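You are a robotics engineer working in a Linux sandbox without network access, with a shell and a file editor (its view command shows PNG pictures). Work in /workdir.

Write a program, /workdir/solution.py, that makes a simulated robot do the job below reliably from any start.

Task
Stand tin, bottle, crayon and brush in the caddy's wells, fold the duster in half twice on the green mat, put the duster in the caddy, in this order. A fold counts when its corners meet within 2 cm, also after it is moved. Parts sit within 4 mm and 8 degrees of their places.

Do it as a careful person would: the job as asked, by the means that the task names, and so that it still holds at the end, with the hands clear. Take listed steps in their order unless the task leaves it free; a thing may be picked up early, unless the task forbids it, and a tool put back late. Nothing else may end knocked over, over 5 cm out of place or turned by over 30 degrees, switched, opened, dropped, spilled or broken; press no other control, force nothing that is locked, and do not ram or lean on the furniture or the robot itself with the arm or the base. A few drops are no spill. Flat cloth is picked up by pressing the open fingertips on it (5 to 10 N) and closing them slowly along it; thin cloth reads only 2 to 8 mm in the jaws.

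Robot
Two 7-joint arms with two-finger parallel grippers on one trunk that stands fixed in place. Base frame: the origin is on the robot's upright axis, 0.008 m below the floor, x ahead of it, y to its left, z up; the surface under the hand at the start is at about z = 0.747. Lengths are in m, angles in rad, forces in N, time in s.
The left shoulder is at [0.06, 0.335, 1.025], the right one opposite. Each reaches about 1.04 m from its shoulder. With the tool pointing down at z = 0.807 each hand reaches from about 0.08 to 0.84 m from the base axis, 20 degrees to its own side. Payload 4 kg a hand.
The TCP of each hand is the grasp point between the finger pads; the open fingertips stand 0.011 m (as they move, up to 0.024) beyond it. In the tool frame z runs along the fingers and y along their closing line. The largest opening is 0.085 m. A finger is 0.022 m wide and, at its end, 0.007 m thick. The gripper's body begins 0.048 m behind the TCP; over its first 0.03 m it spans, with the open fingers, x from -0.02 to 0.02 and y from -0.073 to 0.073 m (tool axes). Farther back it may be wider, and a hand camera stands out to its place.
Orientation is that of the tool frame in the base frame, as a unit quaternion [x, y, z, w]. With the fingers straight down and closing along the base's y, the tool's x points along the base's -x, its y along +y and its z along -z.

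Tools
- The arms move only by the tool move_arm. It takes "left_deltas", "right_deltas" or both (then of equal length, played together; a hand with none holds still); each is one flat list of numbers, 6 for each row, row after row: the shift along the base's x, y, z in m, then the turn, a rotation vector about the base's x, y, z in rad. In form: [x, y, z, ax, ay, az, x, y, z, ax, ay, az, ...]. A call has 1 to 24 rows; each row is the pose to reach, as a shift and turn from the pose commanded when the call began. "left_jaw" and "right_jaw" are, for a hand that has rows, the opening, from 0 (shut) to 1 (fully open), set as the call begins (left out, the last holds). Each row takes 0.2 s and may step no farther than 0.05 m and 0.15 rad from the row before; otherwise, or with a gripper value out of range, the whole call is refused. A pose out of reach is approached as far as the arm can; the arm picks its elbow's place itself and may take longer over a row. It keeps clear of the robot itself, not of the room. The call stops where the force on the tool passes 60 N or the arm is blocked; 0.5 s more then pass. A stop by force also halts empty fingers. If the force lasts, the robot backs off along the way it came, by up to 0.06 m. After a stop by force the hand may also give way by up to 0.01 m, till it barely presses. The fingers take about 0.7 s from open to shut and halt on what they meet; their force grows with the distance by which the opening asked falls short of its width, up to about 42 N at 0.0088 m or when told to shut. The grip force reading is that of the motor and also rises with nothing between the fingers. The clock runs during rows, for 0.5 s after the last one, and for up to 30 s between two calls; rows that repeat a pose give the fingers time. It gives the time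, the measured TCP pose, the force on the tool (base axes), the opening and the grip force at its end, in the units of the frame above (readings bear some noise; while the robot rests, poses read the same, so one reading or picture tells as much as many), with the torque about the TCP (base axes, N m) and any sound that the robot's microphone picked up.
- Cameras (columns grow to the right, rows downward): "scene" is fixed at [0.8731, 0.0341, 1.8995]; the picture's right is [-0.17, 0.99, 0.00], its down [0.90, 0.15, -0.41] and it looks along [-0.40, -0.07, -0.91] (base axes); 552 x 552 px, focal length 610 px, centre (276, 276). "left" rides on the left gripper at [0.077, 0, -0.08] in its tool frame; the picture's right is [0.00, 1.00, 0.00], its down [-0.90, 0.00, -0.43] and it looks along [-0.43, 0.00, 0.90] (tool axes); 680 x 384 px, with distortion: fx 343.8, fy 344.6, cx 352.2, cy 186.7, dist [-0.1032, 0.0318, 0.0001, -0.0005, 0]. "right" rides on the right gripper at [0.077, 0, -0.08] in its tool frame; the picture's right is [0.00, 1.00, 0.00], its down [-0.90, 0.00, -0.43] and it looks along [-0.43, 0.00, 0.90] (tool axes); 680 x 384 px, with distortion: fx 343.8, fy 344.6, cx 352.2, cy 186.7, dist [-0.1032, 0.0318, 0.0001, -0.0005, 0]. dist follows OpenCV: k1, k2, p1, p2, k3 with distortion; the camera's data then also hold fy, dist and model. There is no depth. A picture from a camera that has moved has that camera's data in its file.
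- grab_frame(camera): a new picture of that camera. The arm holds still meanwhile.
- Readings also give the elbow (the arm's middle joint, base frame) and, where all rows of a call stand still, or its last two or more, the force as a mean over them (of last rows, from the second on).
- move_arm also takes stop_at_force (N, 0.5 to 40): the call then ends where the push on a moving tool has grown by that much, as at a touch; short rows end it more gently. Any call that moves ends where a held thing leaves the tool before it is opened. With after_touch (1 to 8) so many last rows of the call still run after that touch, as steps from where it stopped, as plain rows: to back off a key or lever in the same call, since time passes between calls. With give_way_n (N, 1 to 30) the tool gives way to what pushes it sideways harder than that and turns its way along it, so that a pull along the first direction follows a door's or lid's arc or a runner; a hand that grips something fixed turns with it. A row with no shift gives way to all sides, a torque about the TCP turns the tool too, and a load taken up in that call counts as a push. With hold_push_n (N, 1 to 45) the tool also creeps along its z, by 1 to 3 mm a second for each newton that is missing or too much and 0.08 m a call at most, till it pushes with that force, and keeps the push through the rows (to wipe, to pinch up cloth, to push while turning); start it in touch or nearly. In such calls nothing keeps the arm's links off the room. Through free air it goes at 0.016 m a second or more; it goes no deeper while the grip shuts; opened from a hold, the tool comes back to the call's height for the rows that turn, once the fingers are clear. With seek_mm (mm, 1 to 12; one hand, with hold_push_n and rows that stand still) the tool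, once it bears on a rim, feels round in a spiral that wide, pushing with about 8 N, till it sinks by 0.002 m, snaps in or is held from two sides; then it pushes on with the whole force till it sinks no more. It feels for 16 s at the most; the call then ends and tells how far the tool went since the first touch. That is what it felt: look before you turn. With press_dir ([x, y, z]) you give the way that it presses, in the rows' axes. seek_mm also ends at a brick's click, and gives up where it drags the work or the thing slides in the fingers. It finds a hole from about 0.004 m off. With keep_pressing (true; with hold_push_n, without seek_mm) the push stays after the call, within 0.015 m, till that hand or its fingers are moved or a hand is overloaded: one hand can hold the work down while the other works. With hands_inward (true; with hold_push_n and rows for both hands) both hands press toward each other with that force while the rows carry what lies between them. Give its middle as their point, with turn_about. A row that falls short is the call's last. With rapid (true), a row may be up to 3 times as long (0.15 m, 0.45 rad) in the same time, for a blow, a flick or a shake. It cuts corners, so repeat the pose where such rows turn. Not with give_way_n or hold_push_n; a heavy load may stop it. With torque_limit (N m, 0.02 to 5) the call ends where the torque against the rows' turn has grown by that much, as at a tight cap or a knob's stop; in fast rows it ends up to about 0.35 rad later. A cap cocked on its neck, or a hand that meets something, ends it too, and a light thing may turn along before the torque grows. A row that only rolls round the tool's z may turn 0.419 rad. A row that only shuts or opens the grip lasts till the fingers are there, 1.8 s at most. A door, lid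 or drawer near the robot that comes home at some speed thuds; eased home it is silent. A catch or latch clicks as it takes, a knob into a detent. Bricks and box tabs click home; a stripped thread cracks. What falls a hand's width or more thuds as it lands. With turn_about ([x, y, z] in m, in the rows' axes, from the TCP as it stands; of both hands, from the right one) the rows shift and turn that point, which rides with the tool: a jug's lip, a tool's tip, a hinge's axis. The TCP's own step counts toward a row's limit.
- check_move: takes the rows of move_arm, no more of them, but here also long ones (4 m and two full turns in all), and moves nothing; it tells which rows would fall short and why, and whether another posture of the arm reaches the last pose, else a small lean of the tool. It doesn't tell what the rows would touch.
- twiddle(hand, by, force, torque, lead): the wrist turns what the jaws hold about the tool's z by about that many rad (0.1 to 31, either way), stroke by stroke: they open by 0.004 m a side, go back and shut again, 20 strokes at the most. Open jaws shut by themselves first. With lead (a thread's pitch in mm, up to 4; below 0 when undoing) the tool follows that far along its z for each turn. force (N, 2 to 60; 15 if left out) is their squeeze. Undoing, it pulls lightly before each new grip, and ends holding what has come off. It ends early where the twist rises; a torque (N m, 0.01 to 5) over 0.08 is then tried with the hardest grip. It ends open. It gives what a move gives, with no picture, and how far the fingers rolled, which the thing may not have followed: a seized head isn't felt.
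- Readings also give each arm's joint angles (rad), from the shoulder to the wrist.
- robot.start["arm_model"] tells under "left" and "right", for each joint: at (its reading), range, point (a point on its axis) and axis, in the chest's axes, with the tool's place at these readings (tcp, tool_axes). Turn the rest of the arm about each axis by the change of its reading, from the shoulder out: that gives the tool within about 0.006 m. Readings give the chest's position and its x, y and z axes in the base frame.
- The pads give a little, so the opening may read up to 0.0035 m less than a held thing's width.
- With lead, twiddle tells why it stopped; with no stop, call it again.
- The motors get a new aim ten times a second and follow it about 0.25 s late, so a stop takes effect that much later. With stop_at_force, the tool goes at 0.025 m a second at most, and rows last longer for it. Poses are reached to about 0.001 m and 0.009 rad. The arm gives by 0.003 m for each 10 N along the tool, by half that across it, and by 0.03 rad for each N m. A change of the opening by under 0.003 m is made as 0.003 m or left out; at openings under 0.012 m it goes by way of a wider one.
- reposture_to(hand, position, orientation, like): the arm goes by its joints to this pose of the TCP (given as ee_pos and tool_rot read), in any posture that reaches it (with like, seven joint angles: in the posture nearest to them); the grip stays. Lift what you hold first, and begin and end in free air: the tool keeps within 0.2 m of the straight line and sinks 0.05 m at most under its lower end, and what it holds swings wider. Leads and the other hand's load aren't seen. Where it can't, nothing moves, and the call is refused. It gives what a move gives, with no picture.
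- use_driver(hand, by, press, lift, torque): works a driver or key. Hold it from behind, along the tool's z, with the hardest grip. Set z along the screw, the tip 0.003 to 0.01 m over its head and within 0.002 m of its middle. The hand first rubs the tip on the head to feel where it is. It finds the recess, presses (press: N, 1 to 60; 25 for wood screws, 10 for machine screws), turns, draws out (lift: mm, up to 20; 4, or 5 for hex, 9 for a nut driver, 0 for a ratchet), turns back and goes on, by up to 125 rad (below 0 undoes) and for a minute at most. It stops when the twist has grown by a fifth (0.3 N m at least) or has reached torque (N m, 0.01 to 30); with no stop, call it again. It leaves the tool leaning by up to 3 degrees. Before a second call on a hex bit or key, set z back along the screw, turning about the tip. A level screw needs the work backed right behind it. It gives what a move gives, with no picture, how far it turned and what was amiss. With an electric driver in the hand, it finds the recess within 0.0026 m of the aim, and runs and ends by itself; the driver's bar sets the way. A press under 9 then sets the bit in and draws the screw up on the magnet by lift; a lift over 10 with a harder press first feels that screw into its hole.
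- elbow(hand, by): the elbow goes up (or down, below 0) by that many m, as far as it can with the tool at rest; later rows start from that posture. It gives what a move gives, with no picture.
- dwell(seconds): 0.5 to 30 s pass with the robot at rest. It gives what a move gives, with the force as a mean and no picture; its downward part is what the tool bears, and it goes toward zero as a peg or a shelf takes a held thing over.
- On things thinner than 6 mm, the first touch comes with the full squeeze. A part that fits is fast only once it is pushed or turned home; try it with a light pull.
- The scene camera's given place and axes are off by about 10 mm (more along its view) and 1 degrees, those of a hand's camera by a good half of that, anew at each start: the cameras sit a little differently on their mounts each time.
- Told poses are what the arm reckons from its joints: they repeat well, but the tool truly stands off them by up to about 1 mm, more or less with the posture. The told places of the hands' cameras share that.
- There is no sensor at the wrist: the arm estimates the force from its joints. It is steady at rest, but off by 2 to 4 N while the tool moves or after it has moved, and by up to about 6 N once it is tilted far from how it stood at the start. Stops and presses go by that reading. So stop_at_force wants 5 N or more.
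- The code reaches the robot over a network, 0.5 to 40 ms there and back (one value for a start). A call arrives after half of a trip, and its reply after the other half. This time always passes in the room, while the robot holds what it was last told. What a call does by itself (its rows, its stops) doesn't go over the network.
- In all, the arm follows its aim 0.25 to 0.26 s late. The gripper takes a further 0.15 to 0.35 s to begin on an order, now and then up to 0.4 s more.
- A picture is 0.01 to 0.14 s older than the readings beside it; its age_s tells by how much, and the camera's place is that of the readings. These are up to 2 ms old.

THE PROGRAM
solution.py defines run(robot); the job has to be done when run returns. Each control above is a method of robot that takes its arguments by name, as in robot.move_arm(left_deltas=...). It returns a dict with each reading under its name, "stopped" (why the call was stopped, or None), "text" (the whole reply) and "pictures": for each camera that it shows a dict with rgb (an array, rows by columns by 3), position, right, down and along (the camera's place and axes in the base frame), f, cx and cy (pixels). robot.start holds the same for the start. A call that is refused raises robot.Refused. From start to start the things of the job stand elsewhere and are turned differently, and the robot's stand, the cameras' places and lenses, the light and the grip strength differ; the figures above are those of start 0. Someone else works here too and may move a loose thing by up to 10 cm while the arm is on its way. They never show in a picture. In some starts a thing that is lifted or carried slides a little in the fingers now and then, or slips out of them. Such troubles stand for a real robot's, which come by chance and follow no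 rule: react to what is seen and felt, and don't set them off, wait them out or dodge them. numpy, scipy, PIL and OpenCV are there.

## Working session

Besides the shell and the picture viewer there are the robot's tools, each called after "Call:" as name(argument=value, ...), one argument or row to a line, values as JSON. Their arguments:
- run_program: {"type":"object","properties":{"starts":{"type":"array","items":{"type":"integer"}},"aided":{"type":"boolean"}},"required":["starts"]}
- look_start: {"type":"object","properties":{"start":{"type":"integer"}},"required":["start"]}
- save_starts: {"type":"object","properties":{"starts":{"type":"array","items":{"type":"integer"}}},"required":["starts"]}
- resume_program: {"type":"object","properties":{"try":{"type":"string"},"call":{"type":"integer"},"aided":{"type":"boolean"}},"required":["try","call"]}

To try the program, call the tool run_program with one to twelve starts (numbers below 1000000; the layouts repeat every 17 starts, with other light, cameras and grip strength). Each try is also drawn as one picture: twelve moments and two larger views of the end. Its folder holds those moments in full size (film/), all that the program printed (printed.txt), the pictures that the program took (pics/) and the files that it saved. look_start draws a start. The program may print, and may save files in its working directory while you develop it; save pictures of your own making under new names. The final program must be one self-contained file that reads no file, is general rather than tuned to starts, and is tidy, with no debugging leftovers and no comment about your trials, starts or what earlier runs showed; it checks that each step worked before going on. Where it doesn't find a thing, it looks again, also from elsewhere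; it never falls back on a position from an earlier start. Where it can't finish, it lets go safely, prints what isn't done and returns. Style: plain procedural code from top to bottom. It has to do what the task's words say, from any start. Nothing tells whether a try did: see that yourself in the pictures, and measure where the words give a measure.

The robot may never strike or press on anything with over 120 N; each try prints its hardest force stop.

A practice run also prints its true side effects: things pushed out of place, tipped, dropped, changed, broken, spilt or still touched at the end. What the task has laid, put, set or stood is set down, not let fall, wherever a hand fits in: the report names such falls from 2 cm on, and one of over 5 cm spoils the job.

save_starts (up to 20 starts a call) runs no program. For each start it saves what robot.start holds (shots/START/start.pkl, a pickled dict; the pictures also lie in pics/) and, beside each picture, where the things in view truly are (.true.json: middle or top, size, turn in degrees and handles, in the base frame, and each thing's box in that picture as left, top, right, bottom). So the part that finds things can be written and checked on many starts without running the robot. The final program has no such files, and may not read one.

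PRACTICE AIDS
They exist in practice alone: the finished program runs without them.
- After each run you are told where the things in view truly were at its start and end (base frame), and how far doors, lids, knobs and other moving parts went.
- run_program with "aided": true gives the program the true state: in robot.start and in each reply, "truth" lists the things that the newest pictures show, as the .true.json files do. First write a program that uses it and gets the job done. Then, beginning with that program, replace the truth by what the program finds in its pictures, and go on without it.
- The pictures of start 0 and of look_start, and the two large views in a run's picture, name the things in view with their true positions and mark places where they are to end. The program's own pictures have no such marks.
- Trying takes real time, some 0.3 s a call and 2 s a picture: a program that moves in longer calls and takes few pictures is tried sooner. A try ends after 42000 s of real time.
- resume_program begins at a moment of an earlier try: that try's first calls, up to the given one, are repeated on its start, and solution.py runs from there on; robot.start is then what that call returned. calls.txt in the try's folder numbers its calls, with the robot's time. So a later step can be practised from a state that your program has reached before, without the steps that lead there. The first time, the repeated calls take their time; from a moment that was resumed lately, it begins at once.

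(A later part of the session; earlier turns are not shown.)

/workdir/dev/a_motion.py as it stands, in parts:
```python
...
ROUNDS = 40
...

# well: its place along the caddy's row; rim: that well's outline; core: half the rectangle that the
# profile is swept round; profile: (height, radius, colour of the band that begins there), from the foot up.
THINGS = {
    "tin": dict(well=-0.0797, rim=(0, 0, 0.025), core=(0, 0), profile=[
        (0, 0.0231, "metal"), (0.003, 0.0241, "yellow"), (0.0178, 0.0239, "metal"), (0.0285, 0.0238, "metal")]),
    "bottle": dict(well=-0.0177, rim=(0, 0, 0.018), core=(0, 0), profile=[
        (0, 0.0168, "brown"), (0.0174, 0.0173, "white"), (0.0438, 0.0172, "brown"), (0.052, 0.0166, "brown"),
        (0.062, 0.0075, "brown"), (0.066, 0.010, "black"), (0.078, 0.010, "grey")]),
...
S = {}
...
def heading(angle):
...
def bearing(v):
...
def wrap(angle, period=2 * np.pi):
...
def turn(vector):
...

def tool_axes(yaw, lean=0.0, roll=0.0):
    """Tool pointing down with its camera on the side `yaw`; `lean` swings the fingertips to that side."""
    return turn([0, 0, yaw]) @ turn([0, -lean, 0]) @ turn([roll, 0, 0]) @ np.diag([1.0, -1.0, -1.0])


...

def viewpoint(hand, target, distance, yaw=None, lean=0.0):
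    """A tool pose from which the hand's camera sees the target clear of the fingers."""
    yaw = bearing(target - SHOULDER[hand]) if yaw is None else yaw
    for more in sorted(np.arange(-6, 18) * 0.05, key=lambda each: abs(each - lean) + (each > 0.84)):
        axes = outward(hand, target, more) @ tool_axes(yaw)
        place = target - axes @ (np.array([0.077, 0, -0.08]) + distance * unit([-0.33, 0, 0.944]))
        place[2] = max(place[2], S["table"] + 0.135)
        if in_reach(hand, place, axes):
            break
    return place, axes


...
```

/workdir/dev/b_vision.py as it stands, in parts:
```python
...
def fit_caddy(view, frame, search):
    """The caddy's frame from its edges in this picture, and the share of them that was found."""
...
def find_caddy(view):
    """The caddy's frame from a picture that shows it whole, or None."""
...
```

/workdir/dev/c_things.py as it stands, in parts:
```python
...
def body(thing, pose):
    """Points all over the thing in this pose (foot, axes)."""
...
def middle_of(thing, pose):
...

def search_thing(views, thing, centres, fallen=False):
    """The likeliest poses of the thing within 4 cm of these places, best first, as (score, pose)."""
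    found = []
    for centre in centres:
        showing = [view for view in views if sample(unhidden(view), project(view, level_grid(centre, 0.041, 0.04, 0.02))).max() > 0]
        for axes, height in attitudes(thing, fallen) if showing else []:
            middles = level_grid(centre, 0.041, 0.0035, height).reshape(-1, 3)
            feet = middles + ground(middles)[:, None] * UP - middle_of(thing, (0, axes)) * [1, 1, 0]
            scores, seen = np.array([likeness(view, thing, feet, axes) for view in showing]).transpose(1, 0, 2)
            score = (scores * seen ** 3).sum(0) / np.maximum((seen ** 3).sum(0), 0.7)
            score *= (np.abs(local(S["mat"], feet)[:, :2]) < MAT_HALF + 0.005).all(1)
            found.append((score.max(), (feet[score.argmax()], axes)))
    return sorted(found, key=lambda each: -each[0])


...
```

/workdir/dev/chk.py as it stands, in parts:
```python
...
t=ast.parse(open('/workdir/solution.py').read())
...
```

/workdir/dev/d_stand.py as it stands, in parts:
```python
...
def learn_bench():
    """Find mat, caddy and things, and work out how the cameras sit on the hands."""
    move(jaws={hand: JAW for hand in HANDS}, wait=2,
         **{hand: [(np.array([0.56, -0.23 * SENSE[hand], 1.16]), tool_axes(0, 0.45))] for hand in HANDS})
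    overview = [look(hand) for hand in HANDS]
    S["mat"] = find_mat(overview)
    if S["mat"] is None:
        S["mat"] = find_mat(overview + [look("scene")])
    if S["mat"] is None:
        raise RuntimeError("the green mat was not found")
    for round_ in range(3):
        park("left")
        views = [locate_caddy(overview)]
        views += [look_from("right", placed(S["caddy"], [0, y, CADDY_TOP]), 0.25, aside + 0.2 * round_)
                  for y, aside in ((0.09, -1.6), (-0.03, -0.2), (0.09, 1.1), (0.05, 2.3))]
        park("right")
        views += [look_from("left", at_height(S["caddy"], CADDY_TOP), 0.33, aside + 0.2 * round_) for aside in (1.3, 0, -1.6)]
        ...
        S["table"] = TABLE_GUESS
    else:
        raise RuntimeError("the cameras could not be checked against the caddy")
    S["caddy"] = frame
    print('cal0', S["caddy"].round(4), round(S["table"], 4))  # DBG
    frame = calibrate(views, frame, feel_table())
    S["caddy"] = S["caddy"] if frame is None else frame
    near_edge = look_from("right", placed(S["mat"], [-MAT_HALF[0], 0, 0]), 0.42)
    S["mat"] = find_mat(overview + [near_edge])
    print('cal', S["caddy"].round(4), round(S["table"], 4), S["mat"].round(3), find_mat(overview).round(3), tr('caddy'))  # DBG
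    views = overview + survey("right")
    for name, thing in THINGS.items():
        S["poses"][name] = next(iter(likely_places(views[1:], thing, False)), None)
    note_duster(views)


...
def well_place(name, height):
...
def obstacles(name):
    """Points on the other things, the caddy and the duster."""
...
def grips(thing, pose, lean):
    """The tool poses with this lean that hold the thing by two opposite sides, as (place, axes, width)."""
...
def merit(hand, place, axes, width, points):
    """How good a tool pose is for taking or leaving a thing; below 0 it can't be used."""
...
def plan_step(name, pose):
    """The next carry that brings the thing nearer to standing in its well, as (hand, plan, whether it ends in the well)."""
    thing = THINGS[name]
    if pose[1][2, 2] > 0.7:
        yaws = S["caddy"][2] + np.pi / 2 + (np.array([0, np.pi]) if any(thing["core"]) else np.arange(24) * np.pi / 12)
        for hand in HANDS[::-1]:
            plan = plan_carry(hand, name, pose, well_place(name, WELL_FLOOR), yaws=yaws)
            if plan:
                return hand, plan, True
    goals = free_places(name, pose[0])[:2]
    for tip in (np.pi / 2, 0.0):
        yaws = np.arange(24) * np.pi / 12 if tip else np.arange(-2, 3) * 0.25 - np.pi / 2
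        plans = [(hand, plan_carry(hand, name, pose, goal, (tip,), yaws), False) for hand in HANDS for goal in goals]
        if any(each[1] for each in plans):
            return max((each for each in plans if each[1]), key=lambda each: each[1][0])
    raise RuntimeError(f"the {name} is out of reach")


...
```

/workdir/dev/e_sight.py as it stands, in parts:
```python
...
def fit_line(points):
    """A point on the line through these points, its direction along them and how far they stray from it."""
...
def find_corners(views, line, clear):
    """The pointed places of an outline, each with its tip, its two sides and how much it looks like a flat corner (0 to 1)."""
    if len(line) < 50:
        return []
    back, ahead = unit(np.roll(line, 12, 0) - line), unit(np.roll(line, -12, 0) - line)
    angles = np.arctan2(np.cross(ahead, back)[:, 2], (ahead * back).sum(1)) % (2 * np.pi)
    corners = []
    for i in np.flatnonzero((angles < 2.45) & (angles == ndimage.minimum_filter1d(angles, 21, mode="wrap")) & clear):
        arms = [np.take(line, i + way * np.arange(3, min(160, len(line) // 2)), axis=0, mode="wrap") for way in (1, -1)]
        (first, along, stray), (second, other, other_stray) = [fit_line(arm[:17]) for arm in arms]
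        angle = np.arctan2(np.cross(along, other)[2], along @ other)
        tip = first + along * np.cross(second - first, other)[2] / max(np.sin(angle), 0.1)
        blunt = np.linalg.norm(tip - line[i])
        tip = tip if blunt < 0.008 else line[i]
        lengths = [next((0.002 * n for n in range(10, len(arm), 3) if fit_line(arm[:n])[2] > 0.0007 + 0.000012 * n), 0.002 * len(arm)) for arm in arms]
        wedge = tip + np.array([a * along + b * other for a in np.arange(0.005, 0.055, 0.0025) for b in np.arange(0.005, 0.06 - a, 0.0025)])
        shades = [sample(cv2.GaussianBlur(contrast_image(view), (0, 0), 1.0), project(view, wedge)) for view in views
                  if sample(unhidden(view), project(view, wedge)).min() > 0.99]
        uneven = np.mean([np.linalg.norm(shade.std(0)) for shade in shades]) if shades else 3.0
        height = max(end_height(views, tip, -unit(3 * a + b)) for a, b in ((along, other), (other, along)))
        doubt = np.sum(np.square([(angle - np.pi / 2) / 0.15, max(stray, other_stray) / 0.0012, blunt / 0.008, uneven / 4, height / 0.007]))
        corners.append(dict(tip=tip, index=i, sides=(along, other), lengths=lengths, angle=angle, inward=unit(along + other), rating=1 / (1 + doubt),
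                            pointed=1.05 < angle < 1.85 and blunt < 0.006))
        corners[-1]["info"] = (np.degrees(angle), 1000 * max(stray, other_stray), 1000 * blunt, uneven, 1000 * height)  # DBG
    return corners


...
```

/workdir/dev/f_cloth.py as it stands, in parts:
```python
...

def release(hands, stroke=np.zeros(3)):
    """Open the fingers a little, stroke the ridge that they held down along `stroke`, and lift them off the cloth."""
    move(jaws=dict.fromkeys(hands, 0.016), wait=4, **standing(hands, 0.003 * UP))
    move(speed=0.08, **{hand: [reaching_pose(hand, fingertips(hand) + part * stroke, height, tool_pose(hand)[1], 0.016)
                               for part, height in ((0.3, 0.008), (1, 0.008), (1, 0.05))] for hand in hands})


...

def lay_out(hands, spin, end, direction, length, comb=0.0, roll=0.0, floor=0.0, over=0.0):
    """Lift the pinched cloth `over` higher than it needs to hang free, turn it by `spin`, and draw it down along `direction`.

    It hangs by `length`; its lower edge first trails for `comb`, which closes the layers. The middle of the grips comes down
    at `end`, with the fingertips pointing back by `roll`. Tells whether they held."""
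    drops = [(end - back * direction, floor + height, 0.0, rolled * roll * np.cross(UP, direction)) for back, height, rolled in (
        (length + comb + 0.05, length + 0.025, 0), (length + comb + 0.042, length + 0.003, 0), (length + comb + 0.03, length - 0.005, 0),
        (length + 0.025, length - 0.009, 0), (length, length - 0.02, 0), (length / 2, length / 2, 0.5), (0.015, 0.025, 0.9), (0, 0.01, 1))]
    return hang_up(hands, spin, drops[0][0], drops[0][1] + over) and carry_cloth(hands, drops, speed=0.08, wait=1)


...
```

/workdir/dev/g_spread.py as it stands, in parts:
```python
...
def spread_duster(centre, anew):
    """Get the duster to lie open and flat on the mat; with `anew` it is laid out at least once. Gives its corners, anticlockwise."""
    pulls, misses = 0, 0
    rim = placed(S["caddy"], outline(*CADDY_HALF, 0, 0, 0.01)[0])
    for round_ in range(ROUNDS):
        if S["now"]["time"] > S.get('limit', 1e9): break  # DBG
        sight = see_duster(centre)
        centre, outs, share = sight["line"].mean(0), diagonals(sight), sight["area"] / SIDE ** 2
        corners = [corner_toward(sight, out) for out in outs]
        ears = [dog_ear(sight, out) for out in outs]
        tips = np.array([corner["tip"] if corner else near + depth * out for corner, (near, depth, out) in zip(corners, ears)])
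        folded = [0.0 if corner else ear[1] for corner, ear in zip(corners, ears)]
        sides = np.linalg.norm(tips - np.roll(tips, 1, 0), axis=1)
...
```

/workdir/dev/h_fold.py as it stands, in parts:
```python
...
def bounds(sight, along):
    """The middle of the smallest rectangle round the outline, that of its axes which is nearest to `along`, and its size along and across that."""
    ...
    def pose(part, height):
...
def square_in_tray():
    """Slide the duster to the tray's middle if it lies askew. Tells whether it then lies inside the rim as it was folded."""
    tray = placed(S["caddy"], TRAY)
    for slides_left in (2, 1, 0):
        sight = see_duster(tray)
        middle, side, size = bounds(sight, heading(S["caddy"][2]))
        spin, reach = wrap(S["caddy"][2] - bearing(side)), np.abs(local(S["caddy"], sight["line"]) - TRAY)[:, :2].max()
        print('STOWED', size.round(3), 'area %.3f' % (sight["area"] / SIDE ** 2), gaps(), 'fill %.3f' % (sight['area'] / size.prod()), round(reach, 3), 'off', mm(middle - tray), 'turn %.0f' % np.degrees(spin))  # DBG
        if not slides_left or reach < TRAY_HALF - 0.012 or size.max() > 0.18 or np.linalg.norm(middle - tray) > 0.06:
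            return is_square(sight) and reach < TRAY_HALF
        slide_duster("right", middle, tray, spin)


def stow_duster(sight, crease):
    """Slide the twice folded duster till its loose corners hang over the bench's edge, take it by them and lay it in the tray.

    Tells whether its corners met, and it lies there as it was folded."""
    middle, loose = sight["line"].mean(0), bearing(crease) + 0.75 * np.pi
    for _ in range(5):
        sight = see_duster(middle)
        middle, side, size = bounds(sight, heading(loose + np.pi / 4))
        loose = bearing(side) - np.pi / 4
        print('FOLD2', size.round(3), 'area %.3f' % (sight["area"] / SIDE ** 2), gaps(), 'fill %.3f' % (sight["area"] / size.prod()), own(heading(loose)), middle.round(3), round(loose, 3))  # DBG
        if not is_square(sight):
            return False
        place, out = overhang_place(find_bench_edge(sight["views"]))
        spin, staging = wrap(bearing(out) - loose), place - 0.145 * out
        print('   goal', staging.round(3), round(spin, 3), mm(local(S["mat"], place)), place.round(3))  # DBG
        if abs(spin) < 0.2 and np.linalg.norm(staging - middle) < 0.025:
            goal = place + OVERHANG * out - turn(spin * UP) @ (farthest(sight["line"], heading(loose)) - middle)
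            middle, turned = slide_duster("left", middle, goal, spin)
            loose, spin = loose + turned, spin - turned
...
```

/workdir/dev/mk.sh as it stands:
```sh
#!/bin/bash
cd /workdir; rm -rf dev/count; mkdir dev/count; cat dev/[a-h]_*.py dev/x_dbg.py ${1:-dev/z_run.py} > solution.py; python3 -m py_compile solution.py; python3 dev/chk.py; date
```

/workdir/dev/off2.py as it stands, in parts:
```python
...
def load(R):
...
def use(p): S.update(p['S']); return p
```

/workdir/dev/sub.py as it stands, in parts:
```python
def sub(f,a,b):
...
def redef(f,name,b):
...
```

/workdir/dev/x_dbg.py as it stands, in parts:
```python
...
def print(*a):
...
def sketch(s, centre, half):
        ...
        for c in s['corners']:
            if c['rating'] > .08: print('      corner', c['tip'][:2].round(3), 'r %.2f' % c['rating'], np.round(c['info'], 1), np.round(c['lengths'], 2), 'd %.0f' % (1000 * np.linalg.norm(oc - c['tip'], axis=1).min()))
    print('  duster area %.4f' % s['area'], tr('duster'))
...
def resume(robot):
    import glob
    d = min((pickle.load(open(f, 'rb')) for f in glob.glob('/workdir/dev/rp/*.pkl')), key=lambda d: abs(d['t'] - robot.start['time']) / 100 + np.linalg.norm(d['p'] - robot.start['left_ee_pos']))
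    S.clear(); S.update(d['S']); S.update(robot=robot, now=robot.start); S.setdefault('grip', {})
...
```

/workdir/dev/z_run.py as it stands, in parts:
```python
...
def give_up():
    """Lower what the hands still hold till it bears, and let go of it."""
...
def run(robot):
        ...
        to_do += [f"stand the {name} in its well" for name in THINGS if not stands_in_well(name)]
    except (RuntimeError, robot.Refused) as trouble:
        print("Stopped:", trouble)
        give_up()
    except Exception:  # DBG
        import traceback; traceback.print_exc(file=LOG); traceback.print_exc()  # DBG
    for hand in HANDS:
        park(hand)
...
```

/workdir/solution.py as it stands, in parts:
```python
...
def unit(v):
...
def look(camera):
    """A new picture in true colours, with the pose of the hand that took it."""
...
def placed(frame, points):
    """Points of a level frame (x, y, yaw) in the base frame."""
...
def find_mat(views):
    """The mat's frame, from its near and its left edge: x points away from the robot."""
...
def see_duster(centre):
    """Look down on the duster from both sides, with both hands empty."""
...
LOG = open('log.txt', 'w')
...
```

```bash
cd /workdir && cat > /tmp/p.py <<'EOF'
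import sys; sys.path.insert(0,'/workdir/dev'); from sub import *
sub('e_sight.py','''        lengths = [next((0.002 * n for n in range(10, len(arm), 3) if fit_line(arm[:n])[2] > 0.0007 + 0.000012 * n), 0.002 * len(arm)) for arm in arms]
''','')
sub('e_sight.py','''        arms = [np.take(line, i + way * np.arange(3, min(160, len(line) // 2)), axis=0, mode="wrap") for way in (1, -1)]
        (first, along, stray), (second, other, other_stray) = [fit_line(arm[:17]) for arm in arms]
''','''        arms = [np.take(line, i + way * np.arange(3, 20), axis=0, mode="wrap") for way in (1, -1)]
        (first, along, stray), (second, other, other_stray) = [fit_line(arm) for arm in arms]
''')
sub('e_sight.py','''        corners.append(dict(tip=tip, index=i, sides=(along, other), lengths=lengths, angle=angle, inward=unit(along + other), rating=1 / (1 + doubt),
                            pointed=1.05 < angle < 1.85 and blunt < 0.006))
''','''        corners.append(dict(tip=tip, sides=(along, other), inward=unit(along + other), rating=1 / (1 + doubt),
                            pointed=1.05 < angle < 1.85 and blunt < 0.006))
''')
sub('x_dbg.py',", np.round(c['lengths'], 2)","")
EOF
cat dev/sub.py; python3 /tmp/p.py
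cat > dev/clean.sh <<'EOF'
#!/bin/bash
cd /workdir; cat dev/[a-h]_*.py dev/z_run.py | grep -v '# DBG' > solution.py; python3 -m py_compile solution.py; python3 dev/chk.py; python3 dev/unused.py; wc -l solution.py; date
EOF
chmod +x dev/clean.sh
cat > dev/unused.py <<'EOF'
import ast, re
src=open('/workdir/solution.py').read(); t=ast.parse(src)
loads=[n.id for n in ast.walk(t) if isinstance(n,ast.Name) and isinstance(n.ctx,ast.Load)]
for n in t.body:
    if isinstance(n,ast.FunctionDef) and n.name not in loads and n.name!='run': print('unused function',n.name)
    if isinstance(n,ast.Assign):
        for m in ast.walk(n):
            if isinstance(m,ast.Name) and isinstance(m.ctx,ast.Store) and m.id not in loads: print('unused constant',m.id)
for f in ast.walk(t):
    if isinstance(f,ast.FunctionDef):
        l={m.id for m in ast.walk(f) if isinstance(m,ast.Name) and isinstance(m.ctx,ast.Load)}
        s={m.id for m in ast.walk(f) if isinstance(m,ast.Name) and isinstance(m.ctx,ast.Store)}|{m.arg for m in ast.walk(f) if isinstance(m,ast.arg)}
        if s-l-{'_'}: print('unused in',f.name,s-l-{'_'})
        # defaults never overridden / never used
        calls=[c for c in ast.walk(t) if isinstance(c,ast.Call) and isinstance(c.func,ast.Name) and c.func.id==f.name]
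        args=[a.arg for a in f.args.args]; nd=len(f.args.defaults)
        for i,a in enumerate(args):
            if i>=len(args)-nd:
                given=[any(k.arg==a for k in c.keywords) or len(c.args)>i for c in calls]
                star=any(any(isinstance(x,ast.Starred) for x in c.args) or any(k.arg is None for k in c.keywords) for c in calls)
                if not star and not any(given): print('default always',f.name,a)
                if calls and all(given) and loads.count(f.name)==len(calls): print('default never',f.name,a)
print('longest line',max(map(len,src.split('\n'))), 'over 150:', sum(len(l)>150 for l in src.split('\n')))
EOF
dev/clean.sh
```

```text
def sub(f,a,b):
    f='/workdir/dev/'+f;s=open(f).read(); assert s.count(a)==1,(f,a[:60],s.count(a)); open(f,'w').write(s.replace(a,b))
def redef(f,name,b):
    import re
    f='/workdir/dev/'+f;s=open(f).read();m=re.search(r'^def %s\(.*?(?=\n\n\n|\n*\Z)'%name,s,re.S|re.M);assert m,name
    t=s[:m.start()]+b.strip('\n')+s[m.end():] if b else s[:m.start()]+s[m.end():].lstrip('\n')
    open(f,'w').write(t)
default always tool_axes roll
default never viewpoint yaw
default never viewpoint lean
default never search_thing fallen
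default never plan_carry yaws
default never release stroke
default never lay_out over
unused in stow_duster {'size'}
longest line 163 over 150: 6
2007 solution.py
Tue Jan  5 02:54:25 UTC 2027
```

```bash
cd /workdir && for s in 219 229; do echo == $s; head -30 runs/133_start$s/log.txt | cut -c1-220; done; cat dev/off2.py
```

```text
== 219
  0 gains left [1.   1.02 1.05]
  1 gains right [1. 1. 1.]
 10 cal0 [ 0.5292 -0.4224  4.7358] 0.7351
 11 cal [ 0.5291 -0.4221  4.7325] 0.7366 [ 0.687 -0.135 -0.144] [ 0.686 -0.135 -0.144] [0.577, -0.437, 0.749] -88.0 0
 14    spot [0.82] [ 0.427 -0.189  0.737]
 14 tin 78.1 right True merit 8.0 lean 0.0 yaws 0.26 0.06
 15    take 0.79 [ 0.1 -0.2  0. ] [ 0.3  0.2 -0.2]
 16    take 0.8 [-0.1 -0.3  0. ] [ 0.2 -0.2 -0.2]
 17    in hand 1.0 1 [-0.3  0.1  0.3] [-0.  -0.3 -0. ]
 18    caddy 0.09 [0. 0. 0.]
 18    in hand 1.0 1 [-0.2  0.1  0.3] [ 0.1 -0.2 -0. ]
 21    seated? tin 0.55 0.13 0.0 [ 1.3 -2.4  0. ] [0.44, -0.2, 0.751] -100.0 0
 22    seated? tin 0.94 0.28 0.0 [ 2.3  0.8 -1. ] [0.44, -0.2, 0.751] -100.0 0
 23    spot [0.81] [ 0.44  -0.2    0.737]
 23 tin 115.7 right True merit 8.0 lean 0.0 yaws 0.26 0.05
 24    take 0.84 [ 0.1 -0.3  0. ] [-0.2 -0.3 -0.2]
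 25    take 0.75 [0.2 0.  0. ] [ 0.1 -0.3 -0.2]
 26    in hand 0.97 1 [-0.4 -0.1  0.5] [ 0.1 -0.2  0. ]
 27    caddy 0.84 [-0.1  0.  -0.9]
 27    in hand 0.99 1 [-0.2  0.   0.3] [ 0.1 -0.1 -0. ]
 27    held err [-0.1 -0.3  0. ] tilt 0.4 1
 27    lowered 0.0123
 28    seated? tin 0.96 0.82 1.0 [-0.2 -0.  -0. ] [0.688, -0.354, 0.763] -113.0 0
 29    spot [0.76] [ 0.419 -0.064  0.737]
 29 bottle 143.4 right True merit 7.98 lean 0.0 yaws 0.52 -0.96
 30    take 0.77 [ 0.1 -0.2  0. ] [ 0.4 -0.3 -0.4]
 31    take 0.68 [ 0.2 -0.3  0. ] [ 0.6 -0.6 -0.4]
 32    in hand 0.97 1 [-0.1  0.4 -0.2] [-0.2  0.1  0. ]
 33    caddy 0.69 [-0.4  0.1  0.1]
 33    in hand 0.86 8 [-0.1  0.2 -0.2] [-0.1 -0.   0. ]
== 229
  0 gains left [1.   1.07 1.12]
  1 gains right [1. 1. 1.]
 10 cal0 [ 0.5371 -0.2343  4.7304] 0.7342
 11 cal [ 0.5371 -0.2342  4.73  ] 0.7346 [0.686 0.083 0.048] [0.687 0.083 0.048] [0.473, -0.238, 0.747] -90.0 0
 14    spot [0.79] [ 0.401 -0.063  0.735]
 14 tin 75.9 right True merit 8.0 lean 0.0 yaws 0.79 0.33
 15    take 0.83 [-0.   0.1  0. ] [ 0.1  1.2 -0.2]
 16    take 0.71 [-0.   0.2  0. ] [ 0.1  1.4 -0.2]
 17    in hand 0.99 1 [-0.4 -0.4  0.3] [ 0.  -0.2  0. ]
 18    caddy 0.04 [0. 0. 0.]
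 18    in hand 0.98 1 [-0.4 -0.2  0.3] [ 0.1 -0.3 -0. ]
 21    seated? tin 0.51 0.14 0.0 [ 1.6 -1.7  0. ] [0.44, -0.001, 0.749] -117.0 0
 22    seated? tin 1.0 0.28 0.0 [ 0.8  1.2 -2.6] [0.44, -0.001, 0.749] -117.0 0
 23    spot [0.83] [0.441 0.    0.735]
 23 tin 114.6 right True merit 8.0 lean 0.0 yaws 0.79 0.29
 24    take 0.76 [-0.1  0.2  0. ] [ 0.8  1.2 -0.2]
 25    take 0.67 [-0.4 -0.2  0. ] [ 0.4  1.  -0.2]
 26    in hand 1.0 1 [-0.3 -0.1  0.3] [ 0.1 -0.2  0. ]
 27    caddy 0.79 [-0.1  0.1 -0.6]
 27    in hand 1.0 1 [ 0.  -0.2 -0.1] [ 0.1 -0.1  0. ]
 27    held err [0.9 0.2 0.2] tilt 0.4 0
 27    lowered 0.0119
 28    seated? tin 0.94 0.81 1.0 [ 0.   0.3 -0.2] [0.588, -0.158, 0.761] -145.0 0
 29    spot [0.79] [ 0.627 -0.057  0.735]
 29 bottle 140.3 right True merit 7.98 lean 0.0 yaws 0.52 1.01
 30    take 0.63 [-0.4  0.2  0. ] [ 0.9  0.1 -0.4]
 31    take 0.55 [-0.1 -0.   0. ] [ 0.8  0.1 -0.4]
 32    in hand 0.92 8 [-0.4 -0.1  0.2] [-0.2 -0.1 -0. ]
 33    caddy 0.57 [-0.9  0.2 -0.1]
 33    in hand 0.89 8 [-0.4  0.1  0.3] [-0.2  0.1  0. ]
import pickle,cv2,numpy as np,glob,re,sys
np.set_printoptions(suppress=True,linewidth=200,precision=4)
src=''.join(open(f).read() for f in sorted(glob.glob('/workdir/dev/[a-h]_*.py')))
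exec('\n'.join(l for l in src.split('\n') if not l.endswith('# DBG')))
def load(R):
    return pickle.load(open(glob.glob('/workdir/runs/%s*/pics.pkl'%R)[0],'rb'))
def use(p): S.update(p['S']); return p
```

```bash
cd /workdir && grep -h -E "over |under |on pad| up | shut |STOWED|LAID|goal|edge points" runs/133_start{220,233,222,231}/log.txt | grep -v "None" | cut -c1-220
```

```text
270    edge points 62
270    goal [0.378 0.133 0.741] -2.549 [-352   13    0] [0.233 0.125 0.741]
272    edge points 115
272    goal [0.379 0.133 0.741] 0.002 [-351   14    0] [0.234 0.126 0.741]
274    over [[28, 5, 10], [30, 2, 8], [28, 2, -3], [30, 1, -5]] [0.0853, 0.0853]
275    under 0.50 0.032 0.027 [[28, 5, 10], [30, 2, 8], [28, 2, -3], [30, 1, -5]] [0.0853, 0.0853]
276 on pad [12 12]
277    up [[13, 7, 41], [14, 4, 41], [11, 2, 18], [8, 0, 19]] [0.0853, 0.0853]
278    shut [[21, 6, 30], [22, 4, 30], [17, 1, 24], [14, 0, 20]] [0.0853, 0.0032]
280 LAID 0.0032 gaps [1, 4, 6, 11, 7, 11] z [45. 45. 39. 35.]
282 STOWED [0.159 0.16 ] area 0.250 gaps [5, 2, 12, 13, 14, 11] z [19. 19.  8.  8.] fill 0.964 0.107 off [13 11  6] turn 15
284 STOWED [0.16 0.16] area 0.250 gaps [5, 2, 11, 14, 14, 11] z [19. 18.  8.  7.] fill 0.958 0.081 off [-1  0  6] turn 0
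 87    edge points 73
 87    goal [0.397 0.182 0.737] -2.556 [-352   55    0] [0.254 0.161 0.737]
 89    edge points 131
 89    goal [0.399 0.182 0.737] -0.002 [-350   55    0] [0.255 0.161 0.737]
 91    over [[30, 0, 1], [26, 0, -3], [28, 1, -4], [25, -1, 3]] [0.0852, 0.0852]
 92    under 0.59 0.038 0.019 [[30, 0, 1], [26, 0, -3], [28, 1, -4], [25, -1, 3]] [0.0852, 0.0852]
 93 on pad [21 14]
 94    up [[20, 0, 28], [18, -1, 24], [17, 0, 22], [17, -2, 27]] [0.0852, 0.0852]
 95    shut [[21, -1, 29], [18, -1, 26], [15, -2, 22], [19, 0, 28]] [0.0852, 0.0033]
 97 LAID 0.0027 gaps [5, 6, 4, 3, 9, 2] z [45. 40. 36. 42.]
 99 STOWED [0.162 0.16 ] area 0.252 gaps [4, 8, 1, 6, 6, 7] z [ 7.  6.  5. 12.] fill 0.959 0.082 off [1 1 6] turn 1
 71    edge points 80
 71    goal [0.401 0.139 0.745] -2.467 [-355  119    0] [0.257 0.123 0.745]
 73    edge points 128
 73    goal [0.402 0.138 0.745] -0.02 [-354  119    0] [0.257 0.124 0.745]
 75    over [[28, 3, 1], [24, 2, 0], [29, 4, 2], [29, -2, 1]] [0.0848, 0.0853]
 76    under 0.60 0.039 0.018 [[28, 3, 1], [24, 2, 0], [29, 4, 2], [29, -2, 1]] [0.0848, 0.0853]
 77 on pad [19 18]
 78    up [[20, 4, 24], [17, 3, 20], [21, 5, 27], [21, -1, 26]] [0.0848, 0.0853]
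 79    shut [[19, 4, 27], [16, 3, 23], [21, 6, 31], [20, -1, 29]] [0.0848, 0.0032]
 81 LAID 0.0027 gaps [6, 5, 11, 4, 5, 7] z [40. 36. 45. 43.]
 83 STOWED [0.16 0.16] area 0.251 gaps [1, 6, 5, 2, 5, 2] z [10.  9. 10. 10.] fill 0.968 0.088 off [-5  4  6] turn 3
 76    edge points 94
 76    goal [0.455 0.136 0.747] -2.483 [-350   96    0] [0.31  0.13  0.747]
 78    edge points 133
 78    goal [0.455 0.136 0.747] -0.012 [-350   96    0] [0.31  0.13  0.747]
 80    over [[20, 1, 0], [18, 8, 0], [31, 2, 1], [27, 4, 0]] [0.0853, 0.0853]
 81    under 0.75 0.046 0.010 [[20, 1, 0], [18, 8, 0], [31, 2, 1], [27, 4, 0]] [0.0853, 0.0853]
 82 on pad [39 26]
 83    up [[15, 1, 20], [13, 8, 18], [23, 2, 30], [20, 5, 26]] [0.0853, 0.0853]
 84    shut [[14, 0, 21], [11, 7, 18], [23, 1, 33], [21, 5, 29]] [0.0853, 0.0028]
 86 LAID 0.0028 gaps [6, 4, 17, 10, 14, 14] z [34. 30. 47. 43.]
 88 STOWED [0.163 0.162] area 0.255 gaps [5, 1, 8, 8, 7, 8] z [6. 5. 7. 6.] fill 0.951 0.086 off [-2 -5  6] turn -3
```

```bash
cd /workdir && grep -h -E " shut \[\[" runs/13[03]_start*/log.txt | awk '{print $NF}' | tr '\n' ' '; echo
cat > /tmp/t.py <<'EOF'
exec(open('/workdir/dev/off2.py').read())
import time
for d in sorted(glob.glob('/workdir/runs/133_start*')):
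    P=load(d.split('/')[-1])
    ps=[p for p in P if 'square_in_tray' in p['tag']][:2]
    use(ps[0]); true=S['caddy'].copy()
    sh=[round(fit_caddy(p,true,4)[1],2) for p in ps]
    S['caddy']=true+[0.03,-0.04,0.02]
    sh2=[round(fit_caddy(p,S['caddy'],4)[1],2) for p in ps]
    t=time.time()
    f=[find_caddy(p) for p in ps]
    print(d[-3:],sh,sh2,[None if x is None else np.round(1000*np.r_[(x-true)[:2],wrap(x[2]-true[2])]) for x in f],round(time.time()-t,1))
    del P,ps
EOF
python3 /tmp/t.py
```

```text
0.0032] 0.0043] 0.0029] 0.0032] 0.0031] 0.0037] 0.0032] 0.0032] 0.0032] 0.0032] 0.0032] 0.0033] 0.0031] 0.0033] 0.0032] 0.0028] 0.0032] 0.0033] 
219 [np.float64(0.73), np.float64(0.8)] [np.float64(0.13), np.float64(0.18)] [array([ 0.,  1., -1.]), array([0., 0., 1.])] 1.0
220 [np.float64(0.78), np.float64(0.79)] [np.float64(0.12), np.float64(0.12)] [array([-1.,  1., -1.]), array([ 0., -2., -1.])] 1.0
221 [np.float64(0.75), np.float64(0.78)] [np.float64(0.16), np.float64(0.16)] [array([ 1., -1.,  3.]), array([-0.,  0.,  0.])] 1.1
222 [np.float64(0.74), np.float64(0.79)] [np.float64(0.22), np.float64(0.17)] [array([-1.,  1.,  0.]), array([ 0., -1., -1.])] 1.1
223 [np.float64(0.81), np.float64(0.8)] [np.float64(0.27), np.float64(0.17)] [array([-1., -1.,  2.]), array([-1.,  2.,  1.])] 1.0
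226 [np.float64(0.8), np.float64(0.78)] [np.float64(0.08), np.float64(0.13)] [array([ 1.,  1., -2.]), array([-0., -0., -1.])] 1.0
228 [np.float64(0.71), np.float64(0.78)] [np.float64(0.07), np.float64(0.15)] [array([ 1.,  2., -0.]), array([-0., -1., -1.])] 1.1
229 [np.float64(0.77), np.float64(0.77)] [np.float64(0.14), np.float64(0.13)] [array([-1.,  0.,  1.]), array([ 0., -2., -1.])] 1.0
230 [np.float64(0.8), np.float64(0.79)] [np.float64(0.2), np.float64(0.14)] [array([-1., -1.,  2.]), array([-0.,  0.,  1.])] 1.0
231 [np.float64(0.8), np.float64(0.77)] [np.float64(0.17), np.float64(0.14)] [array([ 0., -0.,  2.]), array([-0.,  0., -1.])] 1.0
232 [np.float64(0.7), np.float64(0.78)] [np.float64(0.12), np.float64(0.18)] [array([ 0., -1.,  1.]), array([-1., -1., -2.])] 1.0
233 [np.float64(0.77), np.float64(0.74)] [np.float64(0.12), np.float64(0.08)] [array([-1.,  1., -1.]), array([ 0., -1.,  0.])] 1.0
```

```bash
cd /workdir && cat > /tmp/p.py <<'EOF'
import sys; sys.path.insert(0,'/workdir/dev'); from sub import *
s=open('/workdir/dev/a_motion.py').read()
head='''"""Stand tin, bottle, crayon and brush in the caddy's wells, fold the duster twice on the mat, and lay it in the caddy.

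Lengths are in m, angles in rad; heights count from the mat. A frame is a level (x, y, yaw) on the mat."""
import cv2
import numpy as np
from scipy import ndimage
from scipy.optimize import least_squares
from scipy.spatial.transform import Rotation

# The robot.
HANDS = ("left", "right")
SHOULDER = {"left": np.array([0.06, 0.335, 1.025]), "right": np.array([0.06, -0.335, 1.025])}
SENSE = {"left": -1.0, "right": 1.0}
UP = np.array([0.0, 0.0, 1.0])
JAW = 0.085
UPPER_ARM, FOREARM, WRIST_BACK = 0.4208, 0.3143, 0.3095

# The mat, and the strip of bare bench between it and the bench's near edge.
TABLE_GUESS = 0.745
MAT_HALF, MAT_COLOUR = np.array([0.338, 0.42]), np.array([104, 128, 103])
BENCH_STRIP = 0.012

# The caddy, in its own frame: a tray for the duster and a row of wells beside it.
CADDY_HALF = np.array([0.114, 0.147])
CADDY_TOP, WELL_FLOOR, TRAY_FLOOR = 0.026, 0.012, 0.005
TRAY, TRAY_HALF = np.array([0.0, -0.033, 0.0]), 0.108
WELL_ROW = 0.114

# The duster, and how it is handled.
SIDE = 0.314
ONE_LAYER, TWO_LAYERS, FOUR_LAYERS = 0.0005, 0.0012, 0.0025  # the least that the shut jaws read on it
PINCH = 0.034  # the opening from which a ridge is pinched up
OVERHANG = 0.029  # how far its corners hang over the bench's edge when they are taken there
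SCOOP, STOOP, LEVEL = 0.75, 0.9, 1.55  # the tool's lean to get under a hem, to hang one, and to reach across
HANG, HANGING_YAWS = 0.66, (-1.75, -1.12, -0.5, 0.12, 0.75)  # how high it is hung, and how it is turned to be seen
PRESS = dict(hold_push_n=7, press_dir=[0, 0, -1])

'''
s=head+s[s.index('# well: its place'):]
s=s.replace('''S = {}
''','''# The robot, its last readings and what has been learnt about the bench in this run.
S = {}
''')
open('/workdir/dev/a_motion.py','w').write(s)
sub('g_spread.py','range(ROUNDS)','range(40)')
sub('a_motion.py','def tool_axes(yaw, lean=0.0, roll=0.0):','def tool_axes(yaw, lean=0.0):')
sub('a_motion.py',' @ turn([roll, 0, 0]) @',' @')
sub('a_motion.py','def viewpoint(hand, target, distance, yaw=None, lean=0.0):','def viewpoint(hand, target, distance, yaw, lean):')
sub('a_motion.py','    yaw = bearing(target - SHOULDER[hand]) if yaw is None else yaw\n','')
sub('c_things.py','def search_thing(views, thing, centres, fallen=False):','def search_thing(views, thing, centres, fallen):')
sub('f_cloth.py','def release(hands, stroke=np.zeros(3)):','def release(hands, stroke):')
sub('f_cloth.py','def lay_out(hands, spin, end, direction, length, comb=0.0, roll=0.0, floor=0.0, over=0.0):','def lay_out(hands, spin, end, direction, length, over, comb=0.0, roll=0.0, floor=0.0):')
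redef('d_stand.py','plan_carry','''
def plan_carry(hand, name, pose, goal, tip, yaws):
    """The best way to take the thing and leave its lowest middle at the goal, tipped by `tip` and turned to one of `yaws`.

    Gives (merit, tool pose that takes it, width, tool pose that leaves it), or None."""
    thing, points, best = THINGS[name], obstacles(name), None
    for lean in ((0, 0.15, 0.3, 0.45, 0.6) if tip == 0 else (-0.4, -0.55)):
        for place, axes, width in grips(thing, pose, lean):
            taking = merit(hand, place, axes, width + 0.02, points) - abs(lean)
            tipped = turn(tip * axes[:, 1])
            if taking < 0 or best and taking + 4 < best[0] or tip and (tipped @ pose[1])[2, 2] < pose[1][2, 2] + 0.9:
                continue
            for yaw in yaws:
                spin = turn([0, 0, yaw - bearing((tipped @ pose[1])[:, 0])]) @ tipped
                hanging = (body(thing, pose) - place) @ spin.T
                end = goal - np.r_[(spin @ (middle_of(thing, pose) - place))[:2], hanging[:, 2].min()]
                leaving = merit(hand, end, spin @ axes, width + 0.012, points[points[:, 2] > goal[2] + 0.014])
                if leaving > 0 and (best is None or taking + leaving > best[0]):
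                    best = (taking + leaving, (place, axes), width, (end, spin @ axes))
    return best
''')
sub('d_stand.py','well_place(name, WELL_FLOOR), yaws=yaws)','well_place(name, WELL_FLOOR), 0.0, yaws)')
sub('d_stand.py','goal, (tip,), yaws)','goal, tip, yaws)')
sub('d_stand.py','''    S["mat"] = find_mat(overview)
    if S["mat"] is None:
        S["mat"] = find_mat(overview + [look("scene")])
''','''    wider = [look("scene")] if find_mat(overview) is None else []
    S["mat"] = find_mat(overview + wider)
''')
sub('d_stand.py','find_mat(overview + [near_edge])','find_mat(overview + wider + [near_edge])')
sub('h_fold.py','''    tray = placed(S["caddy"], TRAY)
    for slides_left in (2, 1, 0):
        sight = see_duster(tray)
''','''    for slides_left in (2, 1, 0):
        sight = see_duster(placed(S["caddy"], TRAY))
        frame = find_caddy(sight["views"][-1])
        S["caddy"] = S["caddy"] if frame is None else frame
        tray = placed(S["caddy"], TRAY)
''')
sub('h_fold.py','''        middle, side, size = bounds(sight, heading(loose + np.pi / 4))
''','''        middle, side, _ = bounds(sight, heading(loose + np.pi / 4))
        size = _  # DBG
''')
sub('z_run.py','''    except (RuntimeError, robot.Refused) as trouble:
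        print("Stopped:", trouble)
        give_up()
    except Exception:  # DBG
        import traceback; traceback.print_exc(file=LOG); traceback.print_exc()  # DBG
''','''    except Exception as trouble:
        import traceback; traceback.print_exc(file=LOG); traceback.print_exc()  # DBG
        print("Stopped:", trouble)
        give_up()
''')
EOF
python3 /tmp/p.py; dev/clean.sh; awk 'length>140 {print FILENAME": "FNR": "length}' solution.py | wc -l;  awk 'length>140' solution.py
```

```text
longest line 163 over 150: 6
2016 solution.py
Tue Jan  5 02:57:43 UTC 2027
23
    if any(map(is_cramped, HANDS)) or not move(speed=0.24, jaws={hand: width for hand in HANDS}, wait=1, **{hand: [poses[hand]] for hand in HANDS}):
    links = [(0.015, inner, inner + 0.034, tip - 0.036), (0.02, inner, inner + 0.036, tip - 0.045), (0.02, 0.0, 0.073, -0.07), (0.02, 0.0, 0.073, -0.08)]
                thing["paint"].setdefault(colour, []).extend(outline(*thing["core"], r0 + part * (r1 - r0), z0 + part * (z1 - z0), 0.006)[0])
    steps = np.linalg.norm(sample(contrast_image(view), pixels + shifts + across) - sample(contrast_image(view), pixels + shifts - across), axis=-1)
        fits += [rate_thing(view, thing, propped(thing, pose, slope)) for pose in poses[:2] for slope in (-0.38, -0.25, -0.13, 0.13, 0.25, 0.38)]
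            pose, share = fit_thing(view, thing, guess, np.array([0.0005 + abs(swing) / 200, 0.0003, 0.002, 0.004, 0.02 + abs(swing) / 10, 0.015]),
        usable = (np.abs(local(S["mat"], way[:, :3])[:, :2]) < MAT_HALF - 0.04).all() and all(in_reach(hand, *pose_at(mark)) for mark in way)
    move(speed=0.08, **{hand: [(place + 0.035 * UP - 0.06 * axes[:, 2] * [1, 1, 0], axes)] for hand in hands for place, axes in [tool_pose(hand)]})
    """Places just inside the outline, each with the bearing that leads inward; first those likeliest to be on a bare hem, a little way from a corner."""
        nearness = max((np.sqrt(corner["rating"]) * np.interp(np.linalg.norm(middle - corner["tip"]), [0.04, 0.07, 0.11, 0.14], [0, 1, 1, 0])
                        for corner in sight["corners"] if max(unit(middle - corner["tip"]) @ side for side in corner["sides"]) > 0.97), default=0.0)
        choices.append(((0.1 + nearness) / np.sqrt(1 + (stray / 0.001) ** 2 + (uneven / 4) ** 2), middle + 0.017 * inward, bearing(-inward)))
            if tip is None or not go("right", *holding_at(tip + (0.015 - short / 3) * UP + (0.035 - short) * axes[:, 2], axes), speed=0.12, wait=2):
                paths[hand].append(reaching_pose(hand, point, point[2] - S["table"] - 0.006, axes) if part > 0.6 else holding_at(point, axes))
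    pointed = [corner for corner in sight["corners"] if corner["pointed"] and corner["tip"] @ out > farthest - 0.008 and corner["inward"] @ out < -0.85]
        marks = [(held, np.clip(held[2] - S["table"], 0.3, 0.45)), (placed(S["work"], [-way, 0, 0]), 0.3), (placed(S["work"], [way, 0, 0]), 0.012)]
        move(speed=0.15, **{hand: [reaching_pose(hand, spot - SENSE[hand] * (len(hands) - 1) * np.array([0, 0.11, 0]), height, tool_axes(-0.8 * SENSE[hand]))
    """The middle of the smallest rectangle round the outline, that of its axes which is nearest to `along`, and its size along and across that."""
    if not (take_cloth(ridges, spin, either_way=False) and lay_out(HANDS, spin, centre + 0.06 * crease, crease, SIDE / 2 - 0.02, comb=0.04, roll=0.45, over=0.01)):
    pad = np.stack([beyond, np.full_like(depth, np.sign(axes[:, 1] @ out) * (opening(hand) / 2 - 0.002)), tip_reach(opening(hand)) - depth], 1)
        goals = {"left": target - (np.clip(grip[0], 0.012, 0.021) - 0.008) * way + grip[1] * crease, "right": target - 0.017 * way + (SIDE / 2 - 0.028) * crease}
    """A place on the bench's edge that is clear of the caddy, and the way off the bench there that keeps the right wrist off the left arm."""
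    S.update(robot=robot, now=robot.start, table=TABLE_GUESS, poses={}, gains={}, mount={camera: np.zeros(6) for camera in HANDS + ("scene",)})
```

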